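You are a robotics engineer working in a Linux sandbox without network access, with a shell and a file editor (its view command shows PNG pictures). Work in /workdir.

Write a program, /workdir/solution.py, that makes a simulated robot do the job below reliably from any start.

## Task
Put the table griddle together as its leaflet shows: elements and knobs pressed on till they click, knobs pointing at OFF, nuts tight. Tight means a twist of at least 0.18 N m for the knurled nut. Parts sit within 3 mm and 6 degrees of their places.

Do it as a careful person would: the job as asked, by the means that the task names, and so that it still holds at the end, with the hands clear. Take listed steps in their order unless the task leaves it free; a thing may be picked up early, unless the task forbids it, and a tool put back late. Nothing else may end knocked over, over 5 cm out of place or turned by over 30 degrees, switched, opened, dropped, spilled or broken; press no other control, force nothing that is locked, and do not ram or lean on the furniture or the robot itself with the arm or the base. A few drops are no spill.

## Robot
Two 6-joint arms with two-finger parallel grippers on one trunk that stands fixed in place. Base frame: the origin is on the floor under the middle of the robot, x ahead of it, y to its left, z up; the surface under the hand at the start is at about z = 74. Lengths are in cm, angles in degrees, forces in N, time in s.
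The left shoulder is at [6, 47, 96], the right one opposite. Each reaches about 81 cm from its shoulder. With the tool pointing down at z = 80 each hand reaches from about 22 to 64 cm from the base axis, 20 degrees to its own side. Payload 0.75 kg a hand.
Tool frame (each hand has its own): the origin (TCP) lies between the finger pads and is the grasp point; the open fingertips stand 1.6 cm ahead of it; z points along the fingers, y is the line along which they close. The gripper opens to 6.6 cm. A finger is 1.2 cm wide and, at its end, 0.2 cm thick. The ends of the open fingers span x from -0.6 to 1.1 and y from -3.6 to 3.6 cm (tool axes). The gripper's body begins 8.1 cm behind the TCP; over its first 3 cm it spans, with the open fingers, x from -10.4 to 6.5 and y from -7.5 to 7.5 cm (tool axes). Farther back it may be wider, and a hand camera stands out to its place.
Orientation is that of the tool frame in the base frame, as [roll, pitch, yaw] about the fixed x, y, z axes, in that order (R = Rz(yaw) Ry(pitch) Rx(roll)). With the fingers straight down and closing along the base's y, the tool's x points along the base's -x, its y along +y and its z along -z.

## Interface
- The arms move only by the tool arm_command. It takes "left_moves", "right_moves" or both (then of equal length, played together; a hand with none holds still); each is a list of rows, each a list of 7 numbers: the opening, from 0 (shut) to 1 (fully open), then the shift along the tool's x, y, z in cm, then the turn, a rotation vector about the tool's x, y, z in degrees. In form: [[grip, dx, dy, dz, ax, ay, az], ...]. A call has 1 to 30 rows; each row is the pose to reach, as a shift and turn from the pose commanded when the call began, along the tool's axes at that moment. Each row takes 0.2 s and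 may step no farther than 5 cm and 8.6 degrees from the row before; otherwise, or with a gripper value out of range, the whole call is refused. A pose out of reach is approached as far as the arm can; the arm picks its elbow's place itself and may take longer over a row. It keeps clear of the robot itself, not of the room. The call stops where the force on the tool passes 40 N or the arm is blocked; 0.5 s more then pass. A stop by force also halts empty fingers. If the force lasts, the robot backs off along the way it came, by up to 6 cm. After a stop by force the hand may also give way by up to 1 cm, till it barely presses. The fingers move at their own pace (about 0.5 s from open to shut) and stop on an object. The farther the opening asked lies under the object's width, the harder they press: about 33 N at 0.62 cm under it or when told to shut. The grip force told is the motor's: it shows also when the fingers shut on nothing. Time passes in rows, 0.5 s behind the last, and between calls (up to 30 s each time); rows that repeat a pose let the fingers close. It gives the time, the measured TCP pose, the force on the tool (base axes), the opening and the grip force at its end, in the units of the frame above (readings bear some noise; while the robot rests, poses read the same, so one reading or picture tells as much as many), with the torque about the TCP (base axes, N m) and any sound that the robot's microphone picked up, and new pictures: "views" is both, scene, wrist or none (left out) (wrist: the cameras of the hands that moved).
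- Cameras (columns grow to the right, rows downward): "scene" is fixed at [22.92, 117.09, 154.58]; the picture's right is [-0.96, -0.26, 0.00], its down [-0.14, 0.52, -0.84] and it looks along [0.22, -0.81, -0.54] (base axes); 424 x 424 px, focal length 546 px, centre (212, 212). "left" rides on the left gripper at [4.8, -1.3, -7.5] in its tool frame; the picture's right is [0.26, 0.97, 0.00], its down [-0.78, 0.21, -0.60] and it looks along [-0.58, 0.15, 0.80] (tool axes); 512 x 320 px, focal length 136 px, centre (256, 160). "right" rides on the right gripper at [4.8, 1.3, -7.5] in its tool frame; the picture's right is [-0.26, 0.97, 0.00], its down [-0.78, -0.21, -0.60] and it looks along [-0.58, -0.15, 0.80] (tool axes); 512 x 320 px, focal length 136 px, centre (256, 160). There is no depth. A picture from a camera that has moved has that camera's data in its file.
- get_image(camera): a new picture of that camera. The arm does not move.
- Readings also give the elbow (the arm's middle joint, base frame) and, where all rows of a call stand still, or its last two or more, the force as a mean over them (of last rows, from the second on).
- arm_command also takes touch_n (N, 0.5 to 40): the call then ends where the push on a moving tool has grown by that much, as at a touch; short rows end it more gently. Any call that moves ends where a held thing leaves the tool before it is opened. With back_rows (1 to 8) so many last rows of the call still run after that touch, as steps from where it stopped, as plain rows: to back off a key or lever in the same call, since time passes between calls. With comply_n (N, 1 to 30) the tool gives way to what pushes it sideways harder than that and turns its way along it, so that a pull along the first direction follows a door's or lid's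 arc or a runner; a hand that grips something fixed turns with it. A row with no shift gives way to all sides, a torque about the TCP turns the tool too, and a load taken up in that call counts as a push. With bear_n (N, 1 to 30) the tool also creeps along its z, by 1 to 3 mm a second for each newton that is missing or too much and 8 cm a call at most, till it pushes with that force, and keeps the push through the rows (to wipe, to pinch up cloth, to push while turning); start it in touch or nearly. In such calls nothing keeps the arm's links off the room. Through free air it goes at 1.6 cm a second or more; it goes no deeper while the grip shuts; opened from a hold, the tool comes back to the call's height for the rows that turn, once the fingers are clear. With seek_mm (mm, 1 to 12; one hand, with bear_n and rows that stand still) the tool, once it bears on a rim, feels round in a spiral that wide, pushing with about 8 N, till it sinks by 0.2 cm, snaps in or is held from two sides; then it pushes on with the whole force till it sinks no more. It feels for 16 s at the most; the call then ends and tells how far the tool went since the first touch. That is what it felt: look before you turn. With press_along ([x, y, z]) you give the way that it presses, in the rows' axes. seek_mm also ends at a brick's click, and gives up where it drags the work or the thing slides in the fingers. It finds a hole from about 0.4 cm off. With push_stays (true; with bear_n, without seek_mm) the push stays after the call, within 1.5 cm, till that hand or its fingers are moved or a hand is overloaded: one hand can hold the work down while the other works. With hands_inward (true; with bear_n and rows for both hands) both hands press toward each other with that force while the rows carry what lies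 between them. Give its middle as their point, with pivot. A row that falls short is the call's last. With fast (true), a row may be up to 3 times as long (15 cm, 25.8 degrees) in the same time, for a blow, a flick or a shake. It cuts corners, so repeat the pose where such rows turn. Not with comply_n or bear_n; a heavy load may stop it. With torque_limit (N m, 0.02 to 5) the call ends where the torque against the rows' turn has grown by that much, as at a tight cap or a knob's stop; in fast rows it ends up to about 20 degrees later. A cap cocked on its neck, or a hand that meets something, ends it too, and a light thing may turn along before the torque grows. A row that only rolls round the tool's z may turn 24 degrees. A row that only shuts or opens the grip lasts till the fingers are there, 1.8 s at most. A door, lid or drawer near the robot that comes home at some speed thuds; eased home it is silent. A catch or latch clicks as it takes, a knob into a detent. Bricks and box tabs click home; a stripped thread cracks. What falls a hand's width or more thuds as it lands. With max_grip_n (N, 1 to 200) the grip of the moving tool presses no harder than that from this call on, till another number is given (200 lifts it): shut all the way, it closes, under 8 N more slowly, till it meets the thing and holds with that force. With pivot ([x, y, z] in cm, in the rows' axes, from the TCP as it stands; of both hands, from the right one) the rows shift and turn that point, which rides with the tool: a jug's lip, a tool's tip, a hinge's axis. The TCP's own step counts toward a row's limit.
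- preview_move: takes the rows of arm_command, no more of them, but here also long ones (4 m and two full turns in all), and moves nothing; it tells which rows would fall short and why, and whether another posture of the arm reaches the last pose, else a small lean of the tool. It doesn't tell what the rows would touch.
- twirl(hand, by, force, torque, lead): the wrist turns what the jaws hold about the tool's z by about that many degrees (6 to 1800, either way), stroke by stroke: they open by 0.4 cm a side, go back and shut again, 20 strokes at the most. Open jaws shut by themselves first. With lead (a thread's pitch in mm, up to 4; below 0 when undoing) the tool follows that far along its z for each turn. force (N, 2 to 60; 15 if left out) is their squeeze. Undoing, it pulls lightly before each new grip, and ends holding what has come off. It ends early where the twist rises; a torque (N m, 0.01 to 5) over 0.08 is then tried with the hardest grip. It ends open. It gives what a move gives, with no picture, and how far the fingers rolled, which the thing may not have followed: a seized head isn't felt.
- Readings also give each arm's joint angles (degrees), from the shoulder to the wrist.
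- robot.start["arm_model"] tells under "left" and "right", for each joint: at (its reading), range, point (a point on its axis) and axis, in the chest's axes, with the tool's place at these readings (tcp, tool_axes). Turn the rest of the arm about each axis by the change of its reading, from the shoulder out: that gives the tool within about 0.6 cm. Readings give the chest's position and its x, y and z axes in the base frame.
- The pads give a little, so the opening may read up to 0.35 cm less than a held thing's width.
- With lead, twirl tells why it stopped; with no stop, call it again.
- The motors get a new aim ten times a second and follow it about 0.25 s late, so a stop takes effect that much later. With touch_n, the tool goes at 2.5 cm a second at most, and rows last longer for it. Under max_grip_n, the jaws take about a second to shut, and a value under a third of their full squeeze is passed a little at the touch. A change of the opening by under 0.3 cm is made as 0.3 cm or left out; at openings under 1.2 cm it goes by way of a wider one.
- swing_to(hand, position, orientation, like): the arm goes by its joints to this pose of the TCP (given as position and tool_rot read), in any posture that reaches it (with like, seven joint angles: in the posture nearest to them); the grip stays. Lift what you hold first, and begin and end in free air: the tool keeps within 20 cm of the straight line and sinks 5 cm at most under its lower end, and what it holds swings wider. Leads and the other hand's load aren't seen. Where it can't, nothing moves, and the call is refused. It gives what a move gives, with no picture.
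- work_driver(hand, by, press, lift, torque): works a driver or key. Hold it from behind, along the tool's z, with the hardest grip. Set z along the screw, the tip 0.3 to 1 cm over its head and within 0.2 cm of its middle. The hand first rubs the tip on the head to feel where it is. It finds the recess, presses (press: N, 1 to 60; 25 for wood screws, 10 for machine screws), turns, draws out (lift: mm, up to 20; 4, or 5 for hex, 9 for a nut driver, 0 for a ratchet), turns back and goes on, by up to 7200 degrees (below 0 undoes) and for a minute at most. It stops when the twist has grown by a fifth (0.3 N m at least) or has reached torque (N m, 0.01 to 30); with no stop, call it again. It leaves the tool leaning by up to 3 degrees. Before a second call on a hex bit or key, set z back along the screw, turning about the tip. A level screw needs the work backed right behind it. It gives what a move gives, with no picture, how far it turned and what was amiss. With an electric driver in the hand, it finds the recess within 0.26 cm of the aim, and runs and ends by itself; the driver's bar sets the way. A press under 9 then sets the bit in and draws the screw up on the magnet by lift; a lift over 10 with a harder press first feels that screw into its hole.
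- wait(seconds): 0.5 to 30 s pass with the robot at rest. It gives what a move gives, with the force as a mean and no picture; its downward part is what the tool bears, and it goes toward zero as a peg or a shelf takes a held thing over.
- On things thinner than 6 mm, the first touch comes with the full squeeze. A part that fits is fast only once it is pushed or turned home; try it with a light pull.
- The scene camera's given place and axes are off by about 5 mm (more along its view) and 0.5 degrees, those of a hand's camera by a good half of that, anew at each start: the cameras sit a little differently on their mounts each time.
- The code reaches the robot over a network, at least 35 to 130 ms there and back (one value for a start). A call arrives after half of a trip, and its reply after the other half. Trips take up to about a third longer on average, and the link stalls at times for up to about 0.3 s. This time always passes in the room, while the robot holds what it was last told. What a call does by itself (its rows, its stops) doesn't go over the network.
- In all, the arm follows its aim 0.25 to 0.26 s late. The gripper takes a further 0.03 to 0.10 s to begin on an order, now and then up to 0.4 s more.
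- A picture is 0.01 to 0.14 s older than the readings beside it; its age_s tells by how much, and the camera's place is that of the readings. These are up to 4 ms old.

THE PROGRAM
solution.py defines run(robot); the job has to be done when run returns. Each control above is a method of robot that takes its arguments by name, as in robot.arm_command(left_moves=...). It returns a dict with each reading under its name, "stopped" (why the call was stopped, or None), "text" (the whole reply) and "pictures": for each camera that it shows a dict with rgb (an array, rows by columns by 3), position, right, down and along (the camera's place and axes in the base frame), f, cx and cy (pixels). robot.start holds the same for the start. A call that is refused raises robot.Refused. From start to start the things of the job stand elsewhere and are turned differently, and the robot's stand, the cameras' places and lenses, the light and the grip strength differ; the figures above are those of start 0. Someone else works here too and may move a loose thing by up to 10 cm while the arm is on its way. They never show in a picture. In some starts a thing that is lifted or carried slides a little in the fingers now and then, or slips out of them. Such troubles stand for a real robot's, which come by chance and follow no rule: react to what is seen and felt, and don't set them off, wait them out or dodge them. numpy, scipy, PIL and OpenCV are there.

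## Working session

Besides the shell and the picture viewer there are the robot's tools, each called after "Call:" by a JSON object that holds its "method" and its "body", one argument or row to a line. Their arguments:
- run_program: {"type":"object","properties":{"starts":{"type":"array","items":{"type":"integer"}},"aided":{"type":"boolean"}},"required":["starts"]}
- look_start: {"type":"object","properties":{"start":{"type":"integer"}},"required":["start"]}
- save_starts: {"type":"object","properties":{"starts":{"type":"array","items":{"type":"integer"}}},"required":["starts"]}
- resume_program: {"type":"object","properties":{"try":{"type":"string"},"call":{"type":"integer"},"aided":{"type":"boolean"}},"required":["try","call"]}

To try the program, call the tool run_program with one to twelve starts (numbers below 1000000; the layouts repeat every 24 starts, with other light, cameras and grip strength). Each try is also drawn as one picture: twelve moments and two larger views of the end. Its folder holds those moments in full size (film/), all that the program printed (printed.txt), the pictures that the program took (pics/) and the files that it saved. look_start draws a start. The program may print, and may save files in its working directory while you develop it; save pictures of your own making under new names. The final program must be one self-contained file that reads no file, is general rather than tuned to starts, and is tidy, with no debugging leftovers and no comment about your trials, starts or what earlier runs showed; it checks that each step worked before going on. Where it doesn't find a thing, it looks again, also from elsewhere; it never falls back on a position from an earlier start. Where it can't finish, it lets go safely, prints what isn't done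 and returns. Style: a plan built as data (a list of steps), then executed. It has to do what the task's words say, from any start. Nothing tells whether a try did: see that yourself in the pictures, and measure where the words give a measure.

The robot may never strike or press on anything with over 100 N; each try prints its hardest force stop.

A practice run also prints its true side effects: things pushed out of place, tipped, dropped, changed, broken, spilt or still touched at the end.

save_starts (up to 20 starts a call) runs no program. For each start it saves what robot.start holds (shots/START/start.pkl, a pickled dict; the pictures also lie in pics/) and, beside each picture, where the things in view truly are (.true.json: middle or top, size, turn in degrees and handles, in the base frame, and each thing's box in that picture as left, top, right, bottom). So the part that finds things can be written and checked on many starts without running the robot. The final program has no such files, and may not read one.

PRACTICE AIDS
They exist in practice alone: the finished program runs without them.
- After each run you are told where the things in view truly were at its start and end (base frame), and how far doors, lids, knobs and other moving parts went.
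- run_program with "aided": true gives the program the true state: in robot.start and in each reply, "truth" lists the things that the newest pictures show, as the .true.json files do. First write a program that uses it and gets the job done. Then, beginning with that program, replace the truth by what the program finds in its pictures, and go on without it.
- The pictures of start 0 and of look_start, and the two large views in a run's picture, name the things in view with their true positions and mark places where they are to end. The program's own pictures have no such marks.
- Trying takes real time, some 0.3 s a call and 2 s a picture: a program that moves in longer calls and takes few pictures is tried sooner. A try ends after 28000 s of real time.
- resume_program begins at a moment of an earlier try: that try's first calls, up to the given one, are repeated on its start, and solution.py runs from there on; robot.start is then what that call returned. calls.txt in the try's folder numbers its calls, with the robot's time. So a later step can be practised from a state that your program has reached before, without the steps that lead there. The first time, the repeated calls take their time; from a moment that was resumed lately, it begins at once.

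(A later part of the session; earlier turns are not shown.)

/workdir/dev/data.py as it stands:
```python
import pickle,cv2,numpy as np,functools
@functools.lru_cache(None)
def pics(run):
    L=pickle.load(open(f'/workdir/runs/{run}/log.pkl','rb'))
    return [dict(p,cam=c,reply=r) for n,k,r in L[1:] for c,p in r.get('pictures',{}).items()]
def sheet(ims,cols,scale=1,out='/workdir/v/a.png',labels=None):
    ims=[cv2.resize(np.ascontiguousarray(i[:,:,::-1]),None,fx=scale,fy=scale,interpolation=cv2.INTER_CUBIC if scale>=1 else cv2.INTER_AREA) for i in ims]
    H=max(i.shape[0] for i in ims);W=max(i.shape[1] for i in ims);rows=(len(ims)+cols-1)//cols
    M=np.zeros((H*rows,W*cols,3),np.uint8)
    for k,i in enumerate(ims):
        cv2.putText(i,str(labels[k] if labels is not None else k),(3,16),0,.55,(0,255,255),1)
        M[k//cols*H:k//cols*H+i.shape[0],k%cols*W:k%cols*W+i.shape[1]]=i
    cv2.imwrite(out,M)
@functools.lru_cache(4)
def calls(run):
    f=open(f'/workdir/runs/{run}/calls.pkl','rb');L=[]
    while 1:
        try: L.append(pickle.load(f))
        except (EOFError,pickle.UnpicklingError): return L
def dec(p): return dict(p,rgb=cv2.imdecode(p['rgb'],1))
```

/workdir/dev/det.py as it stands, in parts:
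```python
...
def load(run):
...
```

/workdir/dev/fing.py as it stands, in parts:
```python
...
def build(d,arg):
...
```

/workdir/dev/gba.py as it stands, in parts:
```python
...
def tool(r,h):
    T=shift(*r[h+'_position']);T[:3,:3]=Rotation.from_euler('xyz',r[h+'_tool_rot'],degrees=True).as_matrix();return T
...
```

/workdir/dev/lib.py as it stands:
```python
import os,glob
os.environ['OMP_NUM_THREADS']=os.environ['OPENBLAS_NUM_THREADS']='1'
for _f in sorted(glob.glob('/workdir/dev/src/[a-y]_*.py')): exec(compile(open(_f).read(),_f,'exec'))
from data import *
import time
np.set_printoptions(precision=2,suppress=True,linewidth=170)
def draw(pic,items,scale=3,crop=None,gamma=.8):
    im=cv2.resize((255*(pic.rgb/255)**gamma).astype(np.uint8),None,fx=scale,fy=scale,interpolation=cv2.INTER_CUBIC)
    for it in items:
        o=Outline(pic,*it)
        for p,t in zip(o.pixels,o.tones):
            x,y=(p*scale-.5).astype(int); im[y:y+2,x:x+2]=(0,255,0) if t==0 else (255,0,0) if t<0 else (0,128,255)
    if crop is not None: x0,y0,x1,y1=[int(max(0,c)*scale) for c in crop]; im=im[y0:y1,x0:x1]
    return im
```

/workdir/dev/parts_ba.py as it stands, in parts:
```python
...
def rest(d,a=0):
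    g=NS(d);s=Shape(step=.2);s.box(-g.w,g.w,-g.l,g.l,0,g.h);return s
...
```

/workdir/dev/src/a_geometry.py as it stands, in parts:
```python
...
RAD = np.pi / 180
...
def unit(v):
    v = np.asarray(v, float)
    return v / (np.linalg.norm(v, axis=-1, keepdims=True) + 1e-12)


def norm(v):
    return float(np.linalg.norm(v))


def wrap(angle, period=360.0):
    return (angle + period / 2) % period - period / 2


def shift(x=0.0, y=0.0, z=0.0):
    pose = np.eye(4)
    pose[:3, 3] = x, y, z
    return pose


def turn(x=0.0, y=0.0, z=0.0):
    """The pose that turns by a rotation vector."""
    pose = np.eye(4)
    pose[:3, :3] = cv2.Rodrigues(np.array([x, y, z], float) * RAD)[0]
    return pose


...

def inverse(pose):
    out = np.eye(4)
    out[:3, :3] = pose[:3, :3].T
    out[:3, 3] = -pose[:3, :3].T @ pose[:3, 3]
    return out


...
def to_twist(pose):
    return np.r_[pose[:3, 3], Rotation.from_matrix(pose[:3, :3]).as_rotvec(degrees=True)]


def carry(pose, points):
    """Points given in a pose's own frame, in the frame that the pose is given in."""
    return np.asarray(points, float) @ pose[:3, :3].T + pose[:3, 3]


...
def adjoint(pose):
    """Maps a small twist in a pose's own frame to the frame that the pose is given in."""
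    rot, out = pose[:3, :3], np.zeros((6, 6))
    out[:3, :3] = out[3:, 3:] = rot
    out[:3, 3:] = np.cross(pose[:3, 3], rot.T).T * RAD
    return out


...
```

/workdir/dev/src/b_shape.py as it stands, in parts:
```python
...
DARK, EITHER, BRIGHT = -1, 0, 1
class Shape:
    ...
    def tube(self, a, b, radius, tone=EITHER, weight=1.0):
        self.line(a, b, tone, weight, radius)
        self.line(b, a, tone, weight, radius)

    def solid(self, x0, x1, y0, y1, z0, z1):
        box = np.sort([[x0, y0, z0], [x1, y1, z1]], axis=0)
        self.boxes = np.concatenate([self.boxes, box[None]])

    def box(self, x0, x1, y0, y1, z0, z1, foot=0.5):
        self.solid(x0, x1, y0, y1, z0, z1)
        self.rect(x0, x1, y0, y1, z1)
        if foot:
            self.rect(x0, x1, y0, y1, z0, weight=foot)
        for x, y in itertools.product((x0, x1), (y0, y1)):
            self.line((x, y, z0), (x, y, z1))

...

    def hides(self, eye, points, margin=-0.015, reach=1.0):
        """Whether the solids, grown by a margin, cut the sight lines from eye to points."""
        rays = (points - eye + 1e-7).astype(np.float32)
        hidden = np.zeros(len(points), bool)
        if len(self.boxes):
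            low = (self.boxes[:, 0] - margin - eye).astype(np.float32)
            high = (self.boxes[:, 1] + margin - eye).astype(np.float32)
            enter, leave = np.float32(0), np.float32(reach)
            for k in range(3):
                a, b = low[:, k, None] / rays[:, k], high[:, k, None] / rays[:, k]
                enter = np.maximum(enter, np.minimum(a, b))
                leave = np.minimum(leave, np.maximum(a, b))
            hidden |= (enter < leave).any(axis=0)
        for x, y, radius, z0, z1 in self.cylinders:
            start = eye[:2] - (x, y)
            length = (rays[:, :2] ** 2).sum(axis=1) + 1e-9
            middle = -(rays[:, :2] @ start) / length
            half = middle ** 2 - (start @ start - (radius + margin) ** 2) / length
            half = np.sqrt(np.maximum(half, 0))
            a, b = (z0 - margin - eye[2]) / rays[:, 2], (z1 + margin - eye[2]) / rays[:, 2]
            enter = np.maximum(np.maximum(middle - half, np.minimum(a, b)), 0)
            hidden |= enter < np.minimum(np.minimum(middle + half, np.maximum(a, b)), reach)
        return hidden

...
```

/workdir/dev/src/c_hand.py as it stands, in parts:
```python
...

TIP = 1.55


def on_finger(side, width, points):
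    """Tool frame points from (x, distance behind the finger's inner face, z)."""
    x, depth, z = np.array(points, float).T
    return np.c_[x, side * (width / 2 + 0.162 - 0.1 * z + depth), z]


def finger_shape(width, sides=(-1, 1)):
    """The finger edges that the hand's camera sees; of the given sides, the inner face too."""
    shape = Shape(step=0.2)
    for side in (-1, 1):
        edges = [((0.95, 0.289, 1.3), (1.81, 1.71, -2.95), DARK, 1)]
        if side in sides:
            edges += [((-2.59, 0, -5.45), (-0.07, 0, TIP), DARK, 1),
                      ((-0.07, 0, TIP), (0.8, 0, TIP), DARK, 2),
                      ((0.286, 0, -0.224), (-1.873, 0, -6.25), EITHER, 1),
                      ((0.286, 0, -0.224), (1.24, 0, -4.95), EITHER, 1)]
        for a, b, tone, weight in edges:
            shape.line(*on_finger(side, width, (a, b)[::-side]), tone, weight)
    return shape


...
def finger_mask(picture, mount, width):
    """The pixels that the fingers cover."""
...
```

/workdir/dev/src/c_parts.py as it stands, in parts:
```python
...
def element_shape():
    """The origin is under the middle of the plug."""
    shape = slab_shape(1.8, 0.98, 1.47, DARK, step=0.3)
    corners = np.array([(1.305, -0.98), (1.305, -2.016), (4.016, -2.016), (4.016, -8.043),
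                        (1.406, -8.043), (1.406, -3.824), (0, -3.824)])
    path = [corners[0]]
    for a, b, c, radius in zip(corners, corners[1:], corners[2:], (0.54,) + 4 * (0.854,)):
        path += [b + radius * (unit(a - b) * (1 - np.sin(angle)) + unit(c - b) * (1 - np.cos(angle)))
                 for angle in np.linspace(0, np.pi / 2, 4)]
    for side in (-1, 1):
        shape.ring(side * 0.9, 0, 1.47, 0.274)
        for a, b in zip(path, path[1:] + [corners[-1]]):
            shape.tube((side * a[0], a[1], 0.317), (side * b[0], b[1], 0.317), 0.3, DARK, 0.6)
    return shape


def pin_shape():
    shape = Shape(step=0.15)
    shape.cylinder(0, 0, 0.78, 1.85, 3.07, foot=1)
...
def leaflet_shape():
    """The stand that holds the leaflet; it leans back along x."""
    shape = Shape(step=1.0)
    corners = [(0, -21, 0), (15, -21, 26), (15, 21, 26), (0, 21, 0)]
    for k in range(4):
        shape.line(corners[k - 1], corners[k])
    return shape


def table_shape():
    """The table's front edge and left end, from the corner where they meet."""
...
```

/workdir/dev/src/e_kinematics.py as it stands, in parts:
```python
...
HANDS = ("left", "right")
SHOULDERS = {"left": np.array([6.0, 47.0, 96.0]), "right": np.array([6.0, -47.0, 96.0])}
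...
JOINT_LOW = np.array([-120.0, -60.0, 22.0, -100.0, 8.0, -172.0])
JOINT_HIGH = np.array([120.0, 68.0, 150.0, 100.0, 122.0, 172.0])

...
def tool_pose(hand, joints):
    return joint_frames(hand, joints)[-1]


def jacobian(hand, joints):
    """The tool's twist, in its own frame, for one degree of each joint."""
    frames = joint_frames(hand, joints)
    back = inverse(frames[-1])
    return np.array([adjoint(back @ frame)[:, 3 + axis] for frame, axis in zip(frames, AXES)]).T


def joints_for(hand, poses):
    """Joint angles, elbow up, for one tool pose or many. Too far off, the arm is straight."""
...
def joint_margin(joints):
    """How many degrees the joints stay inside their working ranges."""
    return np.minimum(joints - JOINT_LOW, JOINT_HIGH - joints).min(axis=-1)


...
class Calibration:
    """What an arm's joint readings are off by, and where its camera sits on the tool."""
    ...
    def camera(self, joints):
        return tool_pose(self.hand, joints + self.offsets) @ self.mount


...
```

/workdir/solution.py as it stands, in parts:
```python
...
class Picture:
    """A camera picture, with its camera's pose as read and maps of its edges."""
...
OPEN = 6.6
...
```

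```bash
cd /workdir/dev; cat ../runs/009_start24/log.txt; python -c "
from lib import *
L=calls('009_start24');ims=[dec(p)['rgb'] for n,k,r in L[1:] for c,p in r.get('pictures',{}).items()]
print(len(ims));sheet([ims[i] for i in (2,5,6,9,10,13,14,17,18,21)],2,1)"
```

```text
[8 14s] servo [-0.24 -0.41 -1.02] [ 0.04  1.03  0.14 -0.2   0.38 -0.11] [-0.04  0.58 -0.28 -0.05  0.58  0.02]
[9 14s] block 0.8148891635949949 [35.61 -2.2  74.19]
[11 17s] servo [ 0.09 -0.02  0.03] [-0.15 -0.15  0.23  0.2  -0.35 -0.18] [-0.02  0.43 -0.04  0.15  0.23 -0.15]
[12 18s] servo [ 0.05 -0.15 -0.11] [-0.09  0.28 -0.33 -0.12  0.55  0.15] [-0.21  0.71  0.28  0.03  0.36 -0.16]
[13 20s] servo [ 0.08 -0.06  0.14] [-0.06 -0.16  0.03 -0.13  0.13  0.14] [-0.15  0.55 -0.15 -0.04  0.63  0.06]
[18 24s] block width 2.69 rose [-0.02 -0.06  2.73] F [-0.5  0.   2.1] [-0.7 -0.8 -1.3] q 0.7933384692185298 inhand [ 0.   -0.07 -0.04 -0.57 -0.15  0.05]
[19 26s] servo [-0.    0.07  0.02] [ 0.04 -0.15  0.27  0.01 -0.47 -0.17] [-0.09  0.4   0.13  0.09  0.16 -0.32]
[23 36s] servo [0.11 0.07 0.13] [ 0.   -0.09 -0.15 -0.   -0.02 -0.13] [-0.02  0.31 -0.02  0.1   0.14 -0.28]
[24 36s] element 0.8664581819438446 [ 42.7  -22.52  74.01]
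[26 39s] servo [-0.1   0.05  0.03] [ 0.14 -0.03 -0.01 -0.06  0.21  0.11] [ 0.12  0.28  0.37  0.03  0.35 -0.03]
[27 40s] servo [-0.12  0.01 -0.06] [0.09 0.06 0.03 0.02 0.16 0.1 ] [0.07 0.34 0.4  0.11 0.51 0.07]
[28 42s] servo [-0.1   0.05 -0.1 ] [ 0.14  0.19 -0.14 -0.05  0.25  0.16] [ 0.1   0.47  0.27 -0.02  0.61  0.13]
[33 46s] element width 3.52 rose [-0.09 -0.08  3.93] F [-3.3 -1.9  1.9] [ 2.   1.3 -4.4] q 0.8422092805695881 inhand [-0.04  0.12 -0.03 -0.28  0.19 -0.48]
[34 49s] servo [-0.07 -0.07  0.  ] [-0.02 -0.13  0.27  0.   -0.14  0.07] [0.06 0.34 0.53 0.1  0.47 0.04]
[38 57s] servo [0.48 0.21 0.21] [ 0.02 -0.03 -0.48  0.13 -0.56 -0.02] [-0.08  0.31  0.05  0.16 -0.09 -0.23]
[39 57s] guard 0.7344024981585625 [ 36.55 -36.72  74.63]
[41 60s] servo [-0.03 -0.07  0.19] [-0.1  -0.34  0.   -0.01  0.39 -0.07] [-0.1  -0.04  0.06  0.15  0.3  -0.1 ]
[42 61s] servo [-0.   -0.02 -0.01] [-0.01 -0.02  0.06 -0.03 -0.08  0.02] [-0.09 -0.06  0.11  0.12  0.22 -0.24]
[43 62s] servo [-0.03 -0.04 -0.15] [-0.01  0.18  0.15 -0.07 -0.34 -0.11] [-0.09  0.13  0.22  0.09 -0.12 -0.22]
[48 66s] guard width 0.2 rose [-0.09  0.01  1.25] F [0.7 0.3 2.6] [ 0.2  0.5 -5.3] q 0.7170125977128863 inhand [-0.03 -0.01  0.18 -0.3   0.24 -0.37]
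[49 68s] servo [-0.07 -0.    0.03] [ 0.04  0.   -0.1  -0.03  0.4   0.28] [0.02 0.13 0.14 0.13 0.28 0.05]
[54 80s] servo [-0.5   0.18 -0.46] [-0.19  0.53  0.44  0.01  0.16 -0.54] [-0.09  0.08  0.02  0.17  0.36 -0.41]
[55 80s] plate 0.8069744060905433 [40.68 29.8  74.13]
[57 83s] servo [ 0.12 -0.06  0.05] [-0.    0.05 -0.26  0.07  0.17  0.2 ] [-0.2   0.13 -0.25  0.22  0.53 -0.2 ]
[58 84s] servo [ 0.22 -0.12  0.19] [-0.   -0.22 -0.2   0.03 -0.09  0.44] [-0.2   1.48 -0.18  0.18  0.45  0.04]
[59 86s] servo [ 0.1  -0.02  0.02] [ 0.21 -0.01 -0.05 -0.46 -0.16  0.81] [ 0.01  0.02 -0.02 -0.31  0.29  0.62]
[64 91s] plate width 0.66 rose [-0.27  0.15  3.83] F [-2.4  0.9 11.9] [-0.8  0.4 -6.2] q 0.6127646249802701 inhand [ 0.05  0.13  0.06 -0.12 -0.56 -0.06]
[65 94s] servo [-0.11  0.08  0.  ] [-0.11  0.02 -0.04  0.4   0.46 -0.44] [ 0.    0.03 -0.05  0.02  0.75 -0.34]
[69 103s] servo [ 0.13 -0.05 -0.53] [ 0.05  0.73 -0.37  0.07 -0.33  0.48] [ 0.03  0.76 -0.42 -0.05  0.42  0.13]
[70 103s] pin 0.6822604567785046 [39.97  2.27 73.99]
[72 106s] servo [0.05 0.04 0.05] [ 0.    0.03 -0.17  0.19  0.23  0.03] [ 0.01  0.79 -0.59  0.09  0.65 -0.31]
[73 107s] servo [-0.04  0.07 -0.23] [-0.01 -0.06  0.58  0.07 -0.59  0.33] [-0.01  1.8  -0.01 -0.04  0.07 -0.01]
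[74 108s] servo [ 0.06 -0.06  0.27] [ 0.01 -0.42  0.29  0.01 -0.29  0.65] [ 0.02  0.37  0.92 -0.03 -0.23  0.11]
[79 112s] pin width 1.46 rose [-0.14  0.19  3.12] F [-5.3  7.2  1.7] [ 2.2 -2.2 -3.3] q 0.5905563813142188 inhand [-0.01 -0.1  -0.03 -0.21  1.34 -0.09]
[80 115s] servo [-0.05  0.13  0.02] [ 0.06  0.06 -0.18 -0.06  0.59  0.5 ] [ 0.05  0.44 -0.04  0.01  0.37  0.  ]
23
```

View /workdir/v/a.png

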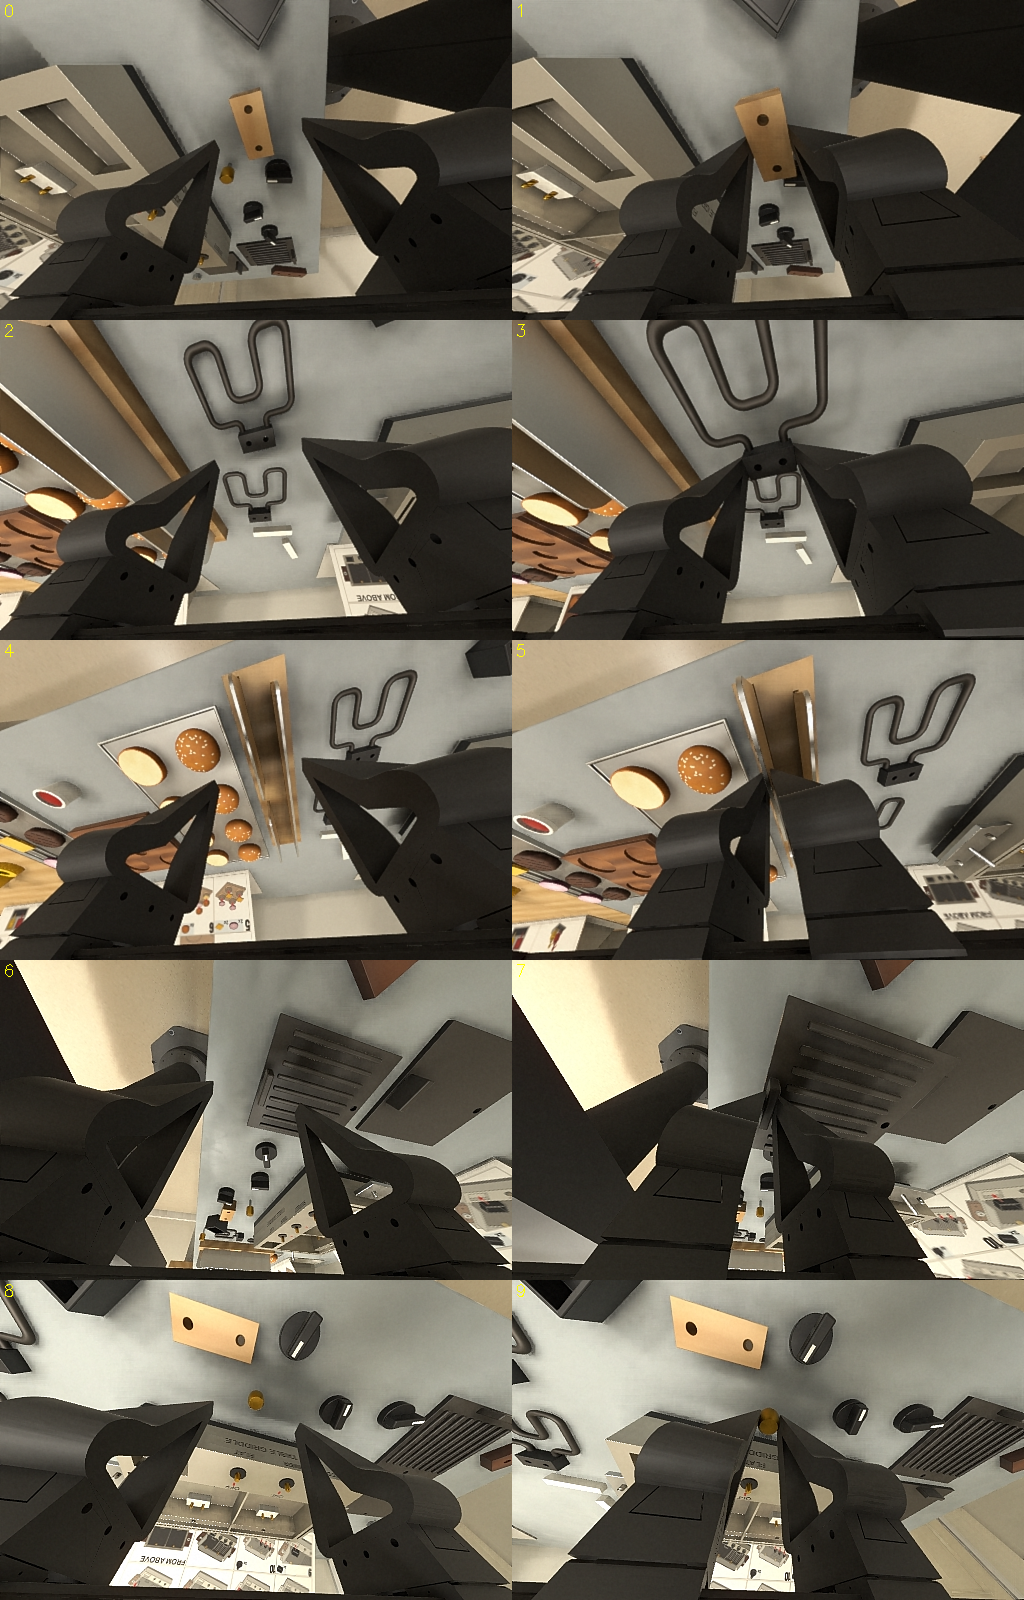

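```bash
cd /workdir/dev; python -c "
from lib import *
L=calls('009_start24')
n,k,r=L[12];print({a:b for a,b in r.items() if a not in('truth','pictures')})
n,k,r=L[9];print({a:b for a,b in r['pictures']['right'].items() if a!='rgb'})
print(L[0][2]['truth'][0])
import json,glob
for s in range(24):
    T={}
    for f in glob.glob(f'/workdir/shots/{s}/pics/*.true.json'):
        d=json.load(open(f));d=d if isinstance(d,list) else d.get('things')
        for t in d: T[(t['name'],round(t['centre'][0]),round(t['centre'][1]))]=t
    o=[]
    for t in T.values():
        c=np.array(t['centre'][:2]);h=min(HANDS,key=lambda h:norm(c-SHOULDERS[h][:2]));v=c-SHOULDERS[h][:2]
        if norm(v)>60 and t['name']!='griddle base': o.append((t['name'].split()[-1],round(norm(v)),round(abs(wrap(t['yaw']+(90 if 'handle' in t['name'] else 0)-np.arctan2(v[1],v[0])/RAD,180)))))
    print(s,o)
"
```

```text
{'stopped': None, 'text': "clock: 17.9\nleft_position: [28.99, 48.6, 97.83]\nleft_tool_rot: [178.2, -2.3, 173.0]\nleft_contact_force: [1.8, 1.0, 0.3]\nleft_moment: [-0.05, 0.02, 0.0]\nleft_grip_width: 6.6\nleft_gripper_force: 0.0\nleft_joint angles: [-2.1, -20.7, 0.0, 127.0, -2.2, 75.8, -8.7]\nleft_elbow: [1.01, 46.82, 126.22]\nright_position: [35.29, -1.47, 77.73]\nright_tool_rot: [178.6, 1.5, -90.8]\nright_contact_force: [-4.2, -5.8, 1.2]\nright_moment: [0.14, -0.06, 0.0]\nright_grip_width: 4.3\nright_gripper_force: 0.1\nright_joint angles: [56.5, 50.2, 0.0, 65.2, 2.2, 64.0, -33.7]\nright_elbow: [20.8, -24.6, 110.6]\nright joints allow a turn about the tool's z of: [200.0, -140.0]\nchest position: [0.01, -0.01, 96.0]\nchest axes: [[1.0, 0.0, 0.0], [0.0, 1.0, 0.0], [0.0, 0.0, 1.0]]", 'clock': 17.9, 'left_position': [28.99, 48.6, 97.83], 'left_tool_rot': [178.2, -2.3, 173.0], 'left_contact_force':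 [1.8, 1.0, 0.3], 'left_moment': [-0.05, 0.02, 0.0], 'left_grip_width': 6.6, 'left_gripper_force': 0.0, 'left_joint angles': [-2.1, -20.7, 0.0, 127.0, -2.2, 75.8, -8.7], 'left_elbow': [1.01, 46.82, 126.22], 'right_position': [35.29, -1.47, 77.73], 'right_tool_rot': [178.6, 1.5, -90.8], 'right_contact_force': [-4.2, -5.8, 1.2], 'right_moment': [0.14, -0.06, 0.0], 'right_grip_width': 4.3, 'right_gripper_force': 0.1, 'right_joint angles': [56.5, 50.2, 0.0, 65.2, 2.2, 64.0, -33.7], 'right_elbow': [20.8, -24.6, 110.6], "right joints allow a turn about the tool's z of": [200.0, -140.0], 'chest position': [0.01, -0.01, 96.0], 'chest axes': [[1.0, 0.0, 0.0], [0.0, 1.0, 0.0], [0.0, 0.0, 1.0]]}
{'position': array([33.67, -6.64, 88.02]), 'right': array([-0.97,  0.25,  0.04]), 'down': array([0.22, 0.77, 0.6 ]), 'along': array([ 0.12,  0.58, -0.8 ]), 'f': 135.8, 'cx': 256.0, 'cy': 160.0, 'age_s': 0.042}
{'name': 'griddle base', 'centre': [54.6, 4.5, 77.5], 'size': [35.2, 19.7, 7.0], 'yaw': -93.0, 'tilt': 0, 'foot_top_z': [74.0, 81.0]}
0 [('rest', 67, 12), ('handle', 72, 27)]
1 [('rest', 64, 11), ('rest', 60, 81)]
2 [('rest', 61, 62), ('rest', 71, 53)]
3 [('rest', 60, 3), ('rest', 66, 79), ('nut', 63, 57)]
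4 [('rest', 65, 18), ('rest', 62, 32)]
5 [('rest', 65, 44), ('handle', 69, 66)]
6 [('nut', 69, 3)]
7 [('rest', 67, 86), ('pin', 71, 41), ('rest', 61, 41)]
8 [('rest', 70, 46), ('rest', 63, 6), ('nut', 65, 85)]
9 [('rest', 65, 11)]
10 [('rest', 60, 19), ('rest', 69, 40), ('nut', 62, 46)]
11 [('nut', 68, 66), ('element', 61, 79)]
12 [('rest', 67, 53), ('nut', 65, 36)]
13 [('handle', 64, 68), ('nut', 62, 87)]
14 [('rest', 61, 51), ('rest', 70, 29), ('nut', 67, 10)]
15 [('rest', 70, 22), ('pin', 62, 60), ('nut', 65, 46)]
16 [('rest', 68, 76), ('rest', 65, 0)]
17 [('rest', 68, 73), ('rest', 62, 66), ('handle', 67, 84)]
18 [('rest', 63, 3), ('rest', 67, 27), ('nut', 64, 3)]
19 [('rest', 67, 45)]
20 [('rest', 62, 3), ('handle', 72, 7)]
21 [('rest', 66, 37)]
22 [('rest', 70, 81)]
23 [('rest', 67, 87)]
```

```bash
cd /workdir/dev; python - <<'E'
import re
def sub(f,a,b):
    s=open(f).read(); assert s.count(a)==1,(f,a,s.count(a)); open(f,'w').write(s.replace(a,b))
sub('src/a_geometry.py','''def inverse(pose):''','''def raised(pose, height):
    return shift(z=height) @ pose


def inverse(pose):''')
sub('src/b_shape.py','''    def hides(self''','''    def hulls(self):
        """The corners of each solid."""
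        circle = np.exp(np.arange(12) * 1j * np.pi / 6)
        return ([np.array(list(itertools.product(*box.T))) for box in self.boxes]
                + [np.array([(x + radius * c.real, y + radius * c.imag, z)
                             for c in circle for z in heights])
                   for x, y, radius, *heights in self.cylinders])

    def hides(self''')
sub('src/c_parts.py','''            shape.tube((side * a[0], a[1], 0.317), (side * b[0], b[1], 0.317), 0.3, DARK, 0.6)
''','''            shape.tube((side * a[0], a[1], 0.317), (side * b[0], b[1], 0.317), 0.3, DARK, 0.6)
        for a, b in zip(corners, corners[1:]):
            grow = 0.2 - 0.6 * np.abs(unit(b - a))
            low, high = np.minimum(a, b) - grow, np.maximum(a, b) + grow
            shape.solid(side * low[0], side * high[0], low[1], high[1], 0.12, 0.52)
''')
sub('src/c_parts.py','''        shape.line(corners[k - 1], corners[k])
    return shape
''','''        shape.line(corners[k - 1], corners[k])
    for x in range(0, 15, 3):
        shape.solid(x + 0.2, x + 3.2, -20.8, 20.8, 0, (x + 0.1) * 26 / 15)
    return shape
''')
sub('src/e_kinematics.py','120.0, 68.0, 150.0','120.0, 71.0, 150.0')
s=open('src/c_hand.py').read()
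s=s.replace('''TIP = 1.55
''','''TIP, OPEN = 1.55, 6.6
BITE = np.array([0.25, 0.0, 1.0])
DOWN = turn(y=180)
BODY_POINTS = np.array([(x, y, z) for x in np.linspace(-10.4, 6.5, 10)
                        for y in np.linspace(-7.5, 7.5, 9) for z in (-8.1, -11.0)
                        if z > -9 or not -10 < x < 6])
''').replace('''def finger_shape(''','''def finger_points(width):
    """Points on the outside of both fingers."""
    points = []
    for back in (0, 0.5, 1.0, 1.6, 2.3, 3.1, 4.0, 5.2, 6.7):
        depth = np.interp(back, (0, 1, 2, 3, 4.5, 7), (0.2, 0.55, 0.9, 1.2, 1.75, 2.9))
        low, high = min(-0.07 - 0.36 * back, -0.6), 3.0 if back > 6 else 0.9 + 0.2 * back
        points += [(x, d, TIP - back) for x in (low, high) for d in (0, depth)]
        points.append(((low + high) / 2, depth, TIP - back))
    return np.vstack([on_finger(side, width, points) for side in (-1, 1)])


def finger_shape(''')
open('src/c_hand.py','w').write(s)
E
python - <<'E'
import pickle
d=pickle.load(open('/workdir/shots/0/start.pkl','rb'));print([j['range'] for j in d['arm_model']['left']['joints']] if isinstance(d['arm_model']['left'],dict) and 'joints' in d['arm_model']['left'] else d['arm_model']['left'])
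E
cat > src/f_arm.py <<'E'
# --------------------------------------------------------------------------------------
# The arms. Poses are where the tool truly is; aims are the joint angles it is told.
# --------------------------------------------------------------------------------------

ROW_CM, ROW_DEGREES, ROWS_PER_CALL = 4.8, 8.3, 30
STIFFNESS = np.array([75.0, 460.0, 395.0, 135.0, 65.0, 18.0])  # N cm for each degree


class Trouble(Exception):
    """A step did not work out as planned."""


class Friction:
    """Tracks how far each joint stays from its aim after moving up or down its range."""

    def __init__(self):
        self.lags = np.array([(-0.1, 0.1), (0, 1.2), (-0.2, 0.5), (-0.15, 0.15), (0, 0.4), (-0.2, 0.2)])
        self.scale = np.array([0.05, 0.3, 0.25, 0.1, 0.15, 0.15])[:, None, None]
        self.doubt = self.scale ** 2 * np.array([(2.0, 0.5), (0.5, 2.0)])

    def forget(self, share):
        self.doubt += share * (self.scale ** 2 * np.array([(1.0, 0.8), (0.8, 1.0)]) - self.doubt)

    def lag(self, steps):
        return self.lags[range(6), (steps < 0) * 1]

    def unsure(self, steps):
        way = (steps < 0) * 1
        return np.sqrt(self.doubt[range(6), way, way])

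    def learn(self, asked, moved, lags):
        """A joint that moved shows its lag; one that did not has a greater lag than this."""
        for joint in np.flatnonzero(asked):
            way, sign = int(asked[joint] < 0), np.sign(asked[joint])
            doubt = self.doubt[joint]
            doubt += 0.04 ** 2 * np.array([(1.0, 0.5), (0.5, 1.0)])
            lag, noise = lags[joint], 0.02
            if moved[joint] * sign < min(0.4 * abs(asked[joint]), 0.06):
                noise = np.sqrt(doubt[way, way])
                lag -= 1.5 * sign * noise + asked[joint]
            gain = doubt[way] / (doubt[way, way] + noise ** 2)
            self.lags[joint] += gain * (lag - self.lags[joint, way])
            doubt -= np.outer(gain, doubt[way])
        self.lags = np.c_[np.minimum(self.lags[:, 0], lags), np.maximum(self.lags[:, 1], lags)]


class Arm:
    def __init__(self, robot, hand):
        self.robot, self.hand = robot, hand
        self.side = 1 if hand == "left" else -1
        self.friction = Friction()
        self.opening = OPEN
        self.load, self.held = None, None
        self.read(robot.start)
        self.aim, self.aim_known = self.joints, False
        picture = Picture(robot.start["pictures"][hand])
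        self.known = Calibration(hand, inverse(tool_pose(hand, self.joints)) @ picture.pose)

    def read(self, reply):
        pose = shift(*reply[self.hand + "_position"])
        pose[:3, :3] = Rotation.from_euler("xyz", reply[self.hand + "_tool_rot"], True).as_matrix()
        self.joints = joints_for(self.hand, pose)
        self.width = reply[self.hand + "_grip_width"]
        self.text = reply["text"]
        self.force = np.array(reply[self.hand + "_contact_force"])  #D

    @property
    def pose(self):
        return tool_pose(self.hand, self.joints + self.known.offsets)

    def joints_at(self, poses):
        return joints_for(self.hand, poses) - self.known.offsets

    def margin(self, poses):
        return joint_margin(self.joints_at(poses))

    def picture(self, masked=True):
        picture = Picture(self.robot.get_image(camera=self.hand)["pictures"][self.hand])
        picture.hand, picture.joints = self.hand, self.joints
        picture.pose = self.known.camera(self.joints)
        if masked:
            picture.covered = finger_mask(picture, self.known.mount, self.width)
        picture.n = self.robot._n  #D
        return picture

    def fix_aim(self):
        """Rows count from the last aim, which a stop changes. In free air, this sets it anew."""
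        if not self.aim_known:
            pose = tool_pose(self.hand, self.aim)
            like = np.insert(self.aim * (-self.side, 1, 1, -self.side, 1, -self.side), 2, 0)
            angles = Rotation.from_matrix(pose[:3, :3]).as_euler("xyz", degrees=True)
            self.read(self.robot.swing_to(hand=self.hand, position=pose[:3, 3].tolist(),
                                          orientation=angles.tolist(), like=like.tolist()))
            self.aim_known = True

    def line(self, start, end, speed):
        """Joint readings, a row apart, that take the tool straight from one to another."""
        first, last = tool_pose(self.hand, start), tool_pose(self.hand, end)
        swing = norm((jacobian(self.hand, (start + end) / 2) @ (end - start))[3:])
        rows = int(max(norm((last - first)[:3, 3]) / (0.2 * speed), swing / 7.5)) + 1
        steps = np.r_[0.4, np.ones(rows - 1), 0.5, 0.15] if rows > 2 else np.ones(rows)
        path = []
        for part in np.cumsum(steps) / steps.sum():
            between = start + part * (end - start)
            pose = tool_pose(self.hand, between)
            pose[:3, 3] = (first + part * (last - first))[:3, 3]
            joints = between + wrap(joints_for(self.hand, pose) - between)
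            path.append(np.clip(joints, JOINT_LOW, JOINT_HIGH))
        return path

    def aims_for(self, path, least=0.02):
        """The aims that draw the joints along a path in spite of their friction."""
        aims, aim, reached = [], self.aim, self.joints
        for joints in path:
            moves = np.abs(joints - reached) > least
            aim = np.where(moves, joints - self.friction.lag(joints - reached), aim)
            reached = np.where(moves, joints, reached)
            aims.append(aim)
        return aims

    def track(self, *poses, speed=20.0):
        """The aims that go straight from pose to pose through free air."""
        path = [self.joints]
        for pose in poses:
            path += self.line(path[-1], self.joints_at(pose), speed)
        self.friction.forget(min(norm(path[-1] - path[0]) / 30, 1))
        return self.aims_for(path[1:] + path[-1:])

    def move(self, *poses, speed=20.0, opening=None):
        self.play(self.track(*poses, speed=speed), opening)

    def play(self, aims, opening=None):
        if opening is not None:
            self.opening = min(opening, OPEN)
        play_together({self: aims})

    def grip(self, opening):
        self.play([self.aim] * 2, opening)

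    def slopes(self, point):
        """How a point of the tool shifts, and the tool turns, for one degree of each joint."""
        slopes = adjoint(shift(*-point)) @ jacobian(self.hand, self.joints + self.known.offsets)
        return np.kron(np.eye(2), self.pose[:3, :3]) @ slopes

    def error(self, pose, point):
        """The shift of a point of the tool, and the turn, that would take it to a pose."""
        now = self.pose
        return np.r_[carry(pose, point) - carry(now, point), to_twist(pose @ inverse(now))[3:]]

    def strain(self, force, point=BITE):
        """How far the aims must lie beyond the joints to put a force on a point of the tool."""
        return self.slopes(point)[:3].T @ force / RAD / STIFFNESS

    def steps_to(self, pose, point, tolerance):
        """Joint steps to a near pose. Joints whose friction would spoil more than they mend rest."""
        slopes = self.slopes(point) / tolerance[:, None]
        error = self.error(pose, point) / tolerance
        options = []
        for used in itertools.product((0, 1), repeat=6):
            active = slopes * used
            steps = np.linalg.solve(active.T @ active + 0.02 * np.eye(6), active.T @ error) * used
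            risk = self.friction.unsure(steps) * np.linalg.norm(active, axis=0)
            cost = norm(error - active @ steps) ** 2 + np.minimum(0.3 * risk ** 2, 1).sum()
            options.append((cost, steps))
        return min(options, key=lambda option: option[0])[1]

    def nudge(self, pose, point, tolerance, free=True):
        """One small, slow move. Made in free air, it also tells about the joints' friction."""
        steps, before = self.steps_to(pose, point, tolerance), self.joints
        aim = np.where(steps != 0, before + steps - self.friction.lag(steps), self.aim)
        rows = 2 + int(norm(self.error(pose, point)[:3]) / 0.6)
        self.play([aim - steps * left ** 1.5 for left in np.linspace(1, 0, rows + 1)[1:]])
        if free:
            self.friction.learn(steps, self.joints - before, self.joints - self.aim)
        note(3, "nudge", steps, "miss", self.joints - before - steps, "lag", self.joints - self.aim, "err", self.error(pose, point))  #D

    def settle(self, pose, point, tolerance, tries=5):
        """Nudges the tool until it is within the tolerance of a pose in free air."""
        for _ in range(tries):
            if np.all(np.abs(self.error(pose, point)) < tolerance):
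                break
            self.nudge(pose, point, tolerance)


def play_together(tracks):
    """Sends aims for one arm or both. Rows too long for one step are split."""
    arms, rows = list(tracks), [np.array([arm.aim for arm in tracks])]
    for row in range(max(map(len, tracks.values()))):
        aims = [track[min(row, len(track) - 1)] for track in tracks.values()]
        steps = [to_twist(inverse(tool_pose(arm.hand, old)) @ tool_pose(arm.hand, new))
                 for arm, old, new in zip(arms, rows[-1], aims)]
        parts = int(max(max(norm(s[:3]) / ROW_CM, norm(s[3:]) / ROW_DEGREES) for s in steps)) + 1
        rows += list(np.linspace(rows[-1], aims, parts + 1)[1:])
    for first in range(1, len(rows), ROWS_PER_CALL):
        batch, moves = np.array(rows[first:first + ROWS_PER_CALL]), {}
        for arm, aims in zip(arms, np.swapaxes(batch, 0, 1)):
            back, grip = inverse(tool_pose(arm.hand, arm.aim)), arm.opening / OPEN
            moves[arm.hand + "_moves"] = [
                np.r_[grip, to_twist(back @ tool_pose(arm.hand, aim))].tolist() for aim in aims]
        reply = arms[0].robot.arm_command(**moves)
        for arm, aim in zip(arms, batch[-1]):
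            arm.read(reply)
            arm.aim = arm.joints if reply["stopped"] else aim
            arm.aim_known &= not reply["stopped"]
        if reply["stopped"]:
            raise Trouble(f"the arm stopped ({reply['stopped']})")
E
cat > rec.py <<'E'
import pickle as _pk, time as _time, traceback as _tb, os as _os
np.set_printoptions(precision=2,suppress=True,linewidth=250)
_R=[]
class Rec:
    """records calls; pictures go to the stream as PNG"""
    def __init__(s,robot,n=0):
        s._r=robot;s.start=robot.start;s.Refused=robot.Refused;s._f=open('calls.pkl','wb');s._n=n;s._log('start',{},robot.start);s.clock=0;s._t=open('log.txt','w');_R[:]=[s]
    def _log(s,n,k,r):
        r=dict(r,n=s._n);r['pictures']={c:dict(p,rgb=cv2.imencode('.png',np.asarray(p['rgb']))[1]) for c,p in (r.get('pictures') or {}).items()}
        _pk.dump((n,k,r),s._f);s._f.flush()
    def __reduce__(s): return (int,())
    def __getattr__(s,n):
        if n.startswith('__'): raise AttributeError(n)
        def f(**k):
            try: r=getattr(s._r,n)(**k)
            except Exception as e: s._n+=1;note(0,'REFUSED',n,e);raise
            s._n+=1;s.clock=r.get('clock',s.clock);s._log(n,k,r)
            extra=[l for l in r.get('text','').split('\n') if l.strip() and not l.startswith(('clock','left_','right_','chest','left joints','right joints'))] if n!='get_image' else []
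            if r.get('stopped') or extra: note(1,'SAID',n,r.get('stopped') or '',extra)
            return r
        return f
def note(level,*a):
    a=[round(float(x),2) if isinstance(x,(float,np.floating)) else x for x in a]
    if _R: s=_R[0];print(level,f'[{s._n} {s.clock:.0f}s]',*a,file=s._t,flush=True)
    elif level<=globals().get('LEVEL',1): print(*a)
def keep(what,**k):
    if _R: _pk.dump(('data:'+what,k,{'n':_R[0]._n}),_R[0]._f)
class _P(_pk.Pickler):
    def persistent_id(s,o):
        if isinstance(o,type) and globals().get(o.__name__) is o: return o.__name__
class _U(_pk.Unpickler):
    def persistent_load(s,n): return globals()[n]
def checkpoint(worker,step):
    note(0,'== step',step,'cpu',_time.process_time())
    _P(open(f'state_{step}.pkl','wb')).dump((worker,step,_R[0]._n))
def restore(path): return _U(open(path,'rb')).load()
E
cat > build.py <<'E'
"""build.py: dev build with logging; build.py final: tidy build; build.py x.py: dev build + experiment"""
import sys,glob,re
src='\n\n'.join(open(f).read() for f in sorted(glob.glob('/workdir/dev/src/[a-z]_*.py')))
if sys.argv[1:]==['final']: src=''.join(l for l in src.splitlines(True) if not l.rstrip().endswith('#D'))
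else: src+='\n\n'+open('/workdir/dev/rec.py').read()+''.join('\n'+(open(a).read() if a.endswith('.py') else a+'\n') for a in sys.argv[1:])
compile(src,'s','exec');open('/workdir/solution.py','w').write(src);print(src.count('\n'),'lines')
E
sed -i 's#^from data import \*#exec(open("/workdir/dev/rec.py").read())\nfrom data import *#' lib.py
cat > x_servo.py <<'E'
def run(robot):
    robot=Rec(robot);arms={h:Arm(robot,h) for h in HANDS};rng=np.random.default_rng(0)
    for a in arms.values(): a.fix_aim();a.move(shift(30,48*a.side,98)@DOWN)
    tol=np.array([.03,.03,.08,1,1,.5])
    for a in arms.values():
        for x,y,lean in ((42,6,0),(40,-6,20)):
            T=shift(x,y*a.side,86)@turn(z=-50*a.side)@turn(y=-lean)@DOWN
            a.move(raised(T,2))
            for k in range(6):
                G=shift(*rng.normal(size=2)*(.2 if k==0 else .08),(1,.3,.2,.2,.2,.2)[k])@T;n=robot._n
                a.settle(G,BITE,tol,8);note(1,'settle',k,robot._n-n,a.error(G,BITE))
                if k>1: a.nudge(raised(G,-.6),BITE,tol,False);note(1,'   probe',a.error(raised(G,-.6),BITE))
            note(1,a.friction.lags.T.round(2).tolist())
        a.move(shift(30,48*a.side,98)@DOWN)
E
python build.py x_servo.py
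```

```text
{'at': [51.18, 12.63, 0.0, 82.98, 0.01, 85.28, 50.98], 'range': [[-175.0, 175.0], [-104.0, 70.0], [0.0, 0.0], [2.0, 178.0], [-175.0, 175.0], [-105.0, 126.0], [-175.0, 175.0]], 'point': [[6.0, 47.0, -4.8], [6.0, 47.0, 0.0], [6.0, 47.0, 0.0], [13.76, 37.36, 27.97], [26.23, 21.85, 26.01], [32.47, 14.1, 25.04], [32.37, 14.22, 14.56]], 'axis': [[0.0, 0.0, -1.0], [0.7791, 0.6269, 0.0], [0.0, 0.0, 0.0], [0.7791, 0.6269, 0.0], [-0.6238, 0.7754, 0.0978], [0.7791, 0.6269, -0.0003], [0.01, -0.012, 0.9999]], 'slides': [False, False, False, False, False, False, False], 'tcp': [32.28, 14.34, 5.06], 'tool_axes': [[-1.0, 0.0027, 0.0092], [0.0028, 0.9999, 0.012], [-0.0092, 0.012, -0.9999]]}
1099 lines
```

Call:
{"method": "run_program", "body": {
  "starts": [24,5,14],
  "aided": true
}}

```text
start 24: the program ran to its end; ended at 211 s after 186 calls; force stops 0; side effects: none; picture: runs/010_start24/film.png
truly, at the start (base frame, cm): griddle base middle [54.6, 4.5, 77.5], turned -93.0 degrees; long splash guard middle [44.6, -33.0, 77.7], turned 0.0 degrees; grease cup middle [34.1, -10.6, 75.4], turned -49.0 degrees; ceramic rest middle [60.4, -23.4, 74.6], turned -99.0 degrees; ribbed plate middle [40.1, 30.3, 75.3], turned -90.0 degrees; lock pin middle [30.9, -19.2, 75.5], turned -19.0 degrees; side handle middle [36.7, 42.8, 74.7], turned 61.0 degrees; short splash guard middle [36.9, -36.2, 77.7], turned 0.0 degrees; ceramic rest middle [67.7, -20.9, 74.6], turned 11.0 degrees; flat plate middle [54.3, 34.0, 75.3], turned -88.0 degrees; lock pin middle [39.9, 2.9, 75.5], turned -13.0 degrees; side handle middle [78.0, 41.7, 74.7], turned 113.0 degrees; short splash guard middle [52.3, -36.2, 77.7], turned 0.0 degrees; heating element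 middle [39.1, -22.0, 74.7], turned -90.0 degrees; knurled nut middle [64.1, 40.1, 74.6], turned -107.0 degrees; heating element middle [51.3, -24.0, 74.7], turned -97.0 degrees
truly, at the end (base frame, cm): griddle base middle [54.6, 4.5, 77.5], turned -93.0 degrees; long splash guard middle [44.6, -33.0, 77.7], turned 0.0 degrees; grease cup middle [34.1, -10.6, 75.4], turned -49.0 degrees; ceramic rest middle [60.4, -23.4, 74.6], turned -99.0 degrees; ribbed plate middle [40.1, 30.3, 75.3], turned -90.0 degrees; lock pin middle [30.9, -19.2, 75.5], turned -19.0 degrees; side handle middle [36.7, 42.8, 74.7], turned 61.0 degrees; short splash guard middle [36.9, -36.2, 77.7], turned 0.0 degrees; ceramic rest middle [67.7, -20.9, 74.6], turned 11.0 degrees; flat plate middle [54.3, 34.0, 75.3], turned -88.0 degrees; lock pin middle [39.9, 2.9, 75.5], turned -13.0 degrees; side handle middle [78.0, 41.7, 74.7], turned 113.0 degrees; short splash guard middle [52.3, -36.2, 77.7], turned 0.0 degrees; heating element middle [39.1, -22.0, 74.7], turned -90.0 degrees; knurled nut middle [64.1, 40.1, 74.6], turned -107.0 degrees; heating element middle [51.3, -24.0, 74.7], turned -97.0 degrees

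start 5: the program ran to its end; ended at 208 s after 181 calls; force stops 0; side effects: none; picture: runs/010_start5/film.png
truly, at the start (base frame, cm): griddle base middle [49.7, -10.2, 77.5], turned -90.0 degrees; long splash guard middle [40.6, -46.3, 77.7], turned -1.0 degrees; grease cup middle [34.9, -27.1, 75.4], turned -83.0 degrees; ceramic rest middle [62.2, -37.5, 74.6], turned -158.0 degrees; ribbed plate middle [33.8, 17.0, 75.3], turned -91.0 degrees; lock pin middle [41.6, -37.1, 75.5], turned -62.0 degrees; side handle middle [33.0, 26.7, 74.7], turned -89.0 degrees; short splash guard middle [32.9, -49.3, 77.7], turned -1.0 degrees; ceramic rest middle [71.0, -45.1, 74.6], turned 46.0 degrees; flat plate middle [49.7, 19.1, 75.3], turned -82.0 degrees; lock pin middle [33.4, -8.3, 75.5], turned 40.0 degrees; side handle middle [68.5, 18.8, 74.7], turned 0.0 degrees; short splash guard middle [48.3, -49.6, 77.7], turned -1.0 degrees; heating element middle [32.2, -37.5, 74.7], turned 10.0 degrees; knurled nut middle [43.4, 29.5, 74.6], turned -87.0 degrees; heating element middle [50.0, -34.5, 74.7], turned -91.0 degrees
truly, at the end (base frame, cm): griddle base middle [49.7, -10.2, 77.5], turned -90.0 degrees; long splash guard middle [40.6, -46.3, 77.7], turned -1.0 degrees; grease cup middle [34.9, -27.1, 75.4], turned -83.0 degrees; ceramic rest middle [62.2, -37.5, 74.6], turned -158.0 degrees; ribbed plate middle [33.8, 17.0, 75.3], turned -91.0 degrees; lock pin middle [41.6, -37.1, 75.5], turned -62.0 degrees; side handle middle [33.0, 26.7, 74.7], turned -89.0 degrees; short splash guard middle [32.9, -49.3, 77.7], turned -1.0 degrees; ceramic rest middle [71.0, -45.1, 74.6], turned 46.0 degrees; flat plate middle [49.7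, 19.1, 75.3], turned -82.0 degrees; lock pin middle [33.4, -8.3, 75.5], turned 40.0 degrees; side handle middle [68.5, 18.8, 74.7], turned 0.0 degrees; short splash guard middle [48.3, -49.6, 77.7], turned -1.0 degrees; heating element middle [32.2, -37.5, 74.7], turned 10.0 degrees; knurled nut middle [43.4, 29.5, 74.6], turned -87.0 degrees; heating element middle [50.0, -34.5, 74.7], turned -91.0 degrees

start 14: the program ran to its end; ended at 207 s after 192 calls; force stops 0; side effects: none; picture: runs/010_start14/film.png
truly, at the start (base frame, cm): griddle base middle [55.2, 4.7, 77.5], turned 96.0 degrees; long splash guard middle [51.2, -32.4, 77.7], turned -3.0 degrees; grease cup middle [35.3, -9.9, 75.4], turned -163.0 degrees; ceramic rest middle [63.0, -25.3, 74.6], turned -30.0 degrees; ribbed plate middle [37.9, 31.9, 75.3], turned 8.0 degrees; lock pin middle [32.8, 10.4, 75.5], turned -60.0 degrees; side handle middle [36.6, 42.9, 74.7], turned -88.0 degrees; short splash guard middle [43.4, -35.3, 77.7], turned -3.0 degrees; ceramic rest middle [69.9, -18.7, 74.6], turned -5.0 degrees; flat plate middle [56.2, 32.4, 75.3], turned -100.0 degrees; lock pin middle [40.8, -2.5, 75.5], turned -123.0 degrees; side handle middle [50.1, 44.3, 74.7], turned -108.0 degrees; short splash guard middle [58.8, -36.0, 77.7], turned -3.0 degrees; heating element middle [36.3, -20.6, 74.7], turned 68.0 degrees; knurled nut middle [72.4, 41.5, 74.6], turned 165.0 degrees; heating element middle [49.3, -22.9, 74.7], turned -82.0 degrees
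truly, at the end (base frame, cm): griddle base middle [55.2, 4.7, 77.5], turned 96.0 degrees; long splash guard middle [51.2, -32.4, 77.7], turned -3.0 degrees; grease cup middle [35.3, -9.9, 75.4], turned -163.0 degrees; ceramic rest middle [63.0, -25.3, 74.6], turned -30.0 degrees; ribbed plate middle [37.9, 31.9, 75.3], turned 8.0 degrees; lock pin middle [32.8, 10.4, 75.5], turned -60.0 degrees; side handle middle [36.6, 42.9, 74.7], turned -88.0 degrees; short splash guard middle [43.4, -35.3, 77.7], turned -3.0 degrees; ceramic rest middle [69.9, -18.7, 74.6], turned -5.0 degrees; flat plate middle [56.2, 32.4, 75.3], turned -100.0 degrees; lock pin middle [40.8, -2.5, 75.5], turned -123.0 degrees; side handle middle [50.1, 44.3, 74.7], turned -108.0 degrees; short splash guard middle [58.8, -36.0, 77.7], turned -3.0 degrees; heating element middle [36.3, -20.6, 74.7], turned 68.0 degrees; knurled nut middle [72.4, 41.5, 74.6], turned 165.0 degrees; heating element middle [49.3, -22.9, 74.7], turned -82.0 degrees
```

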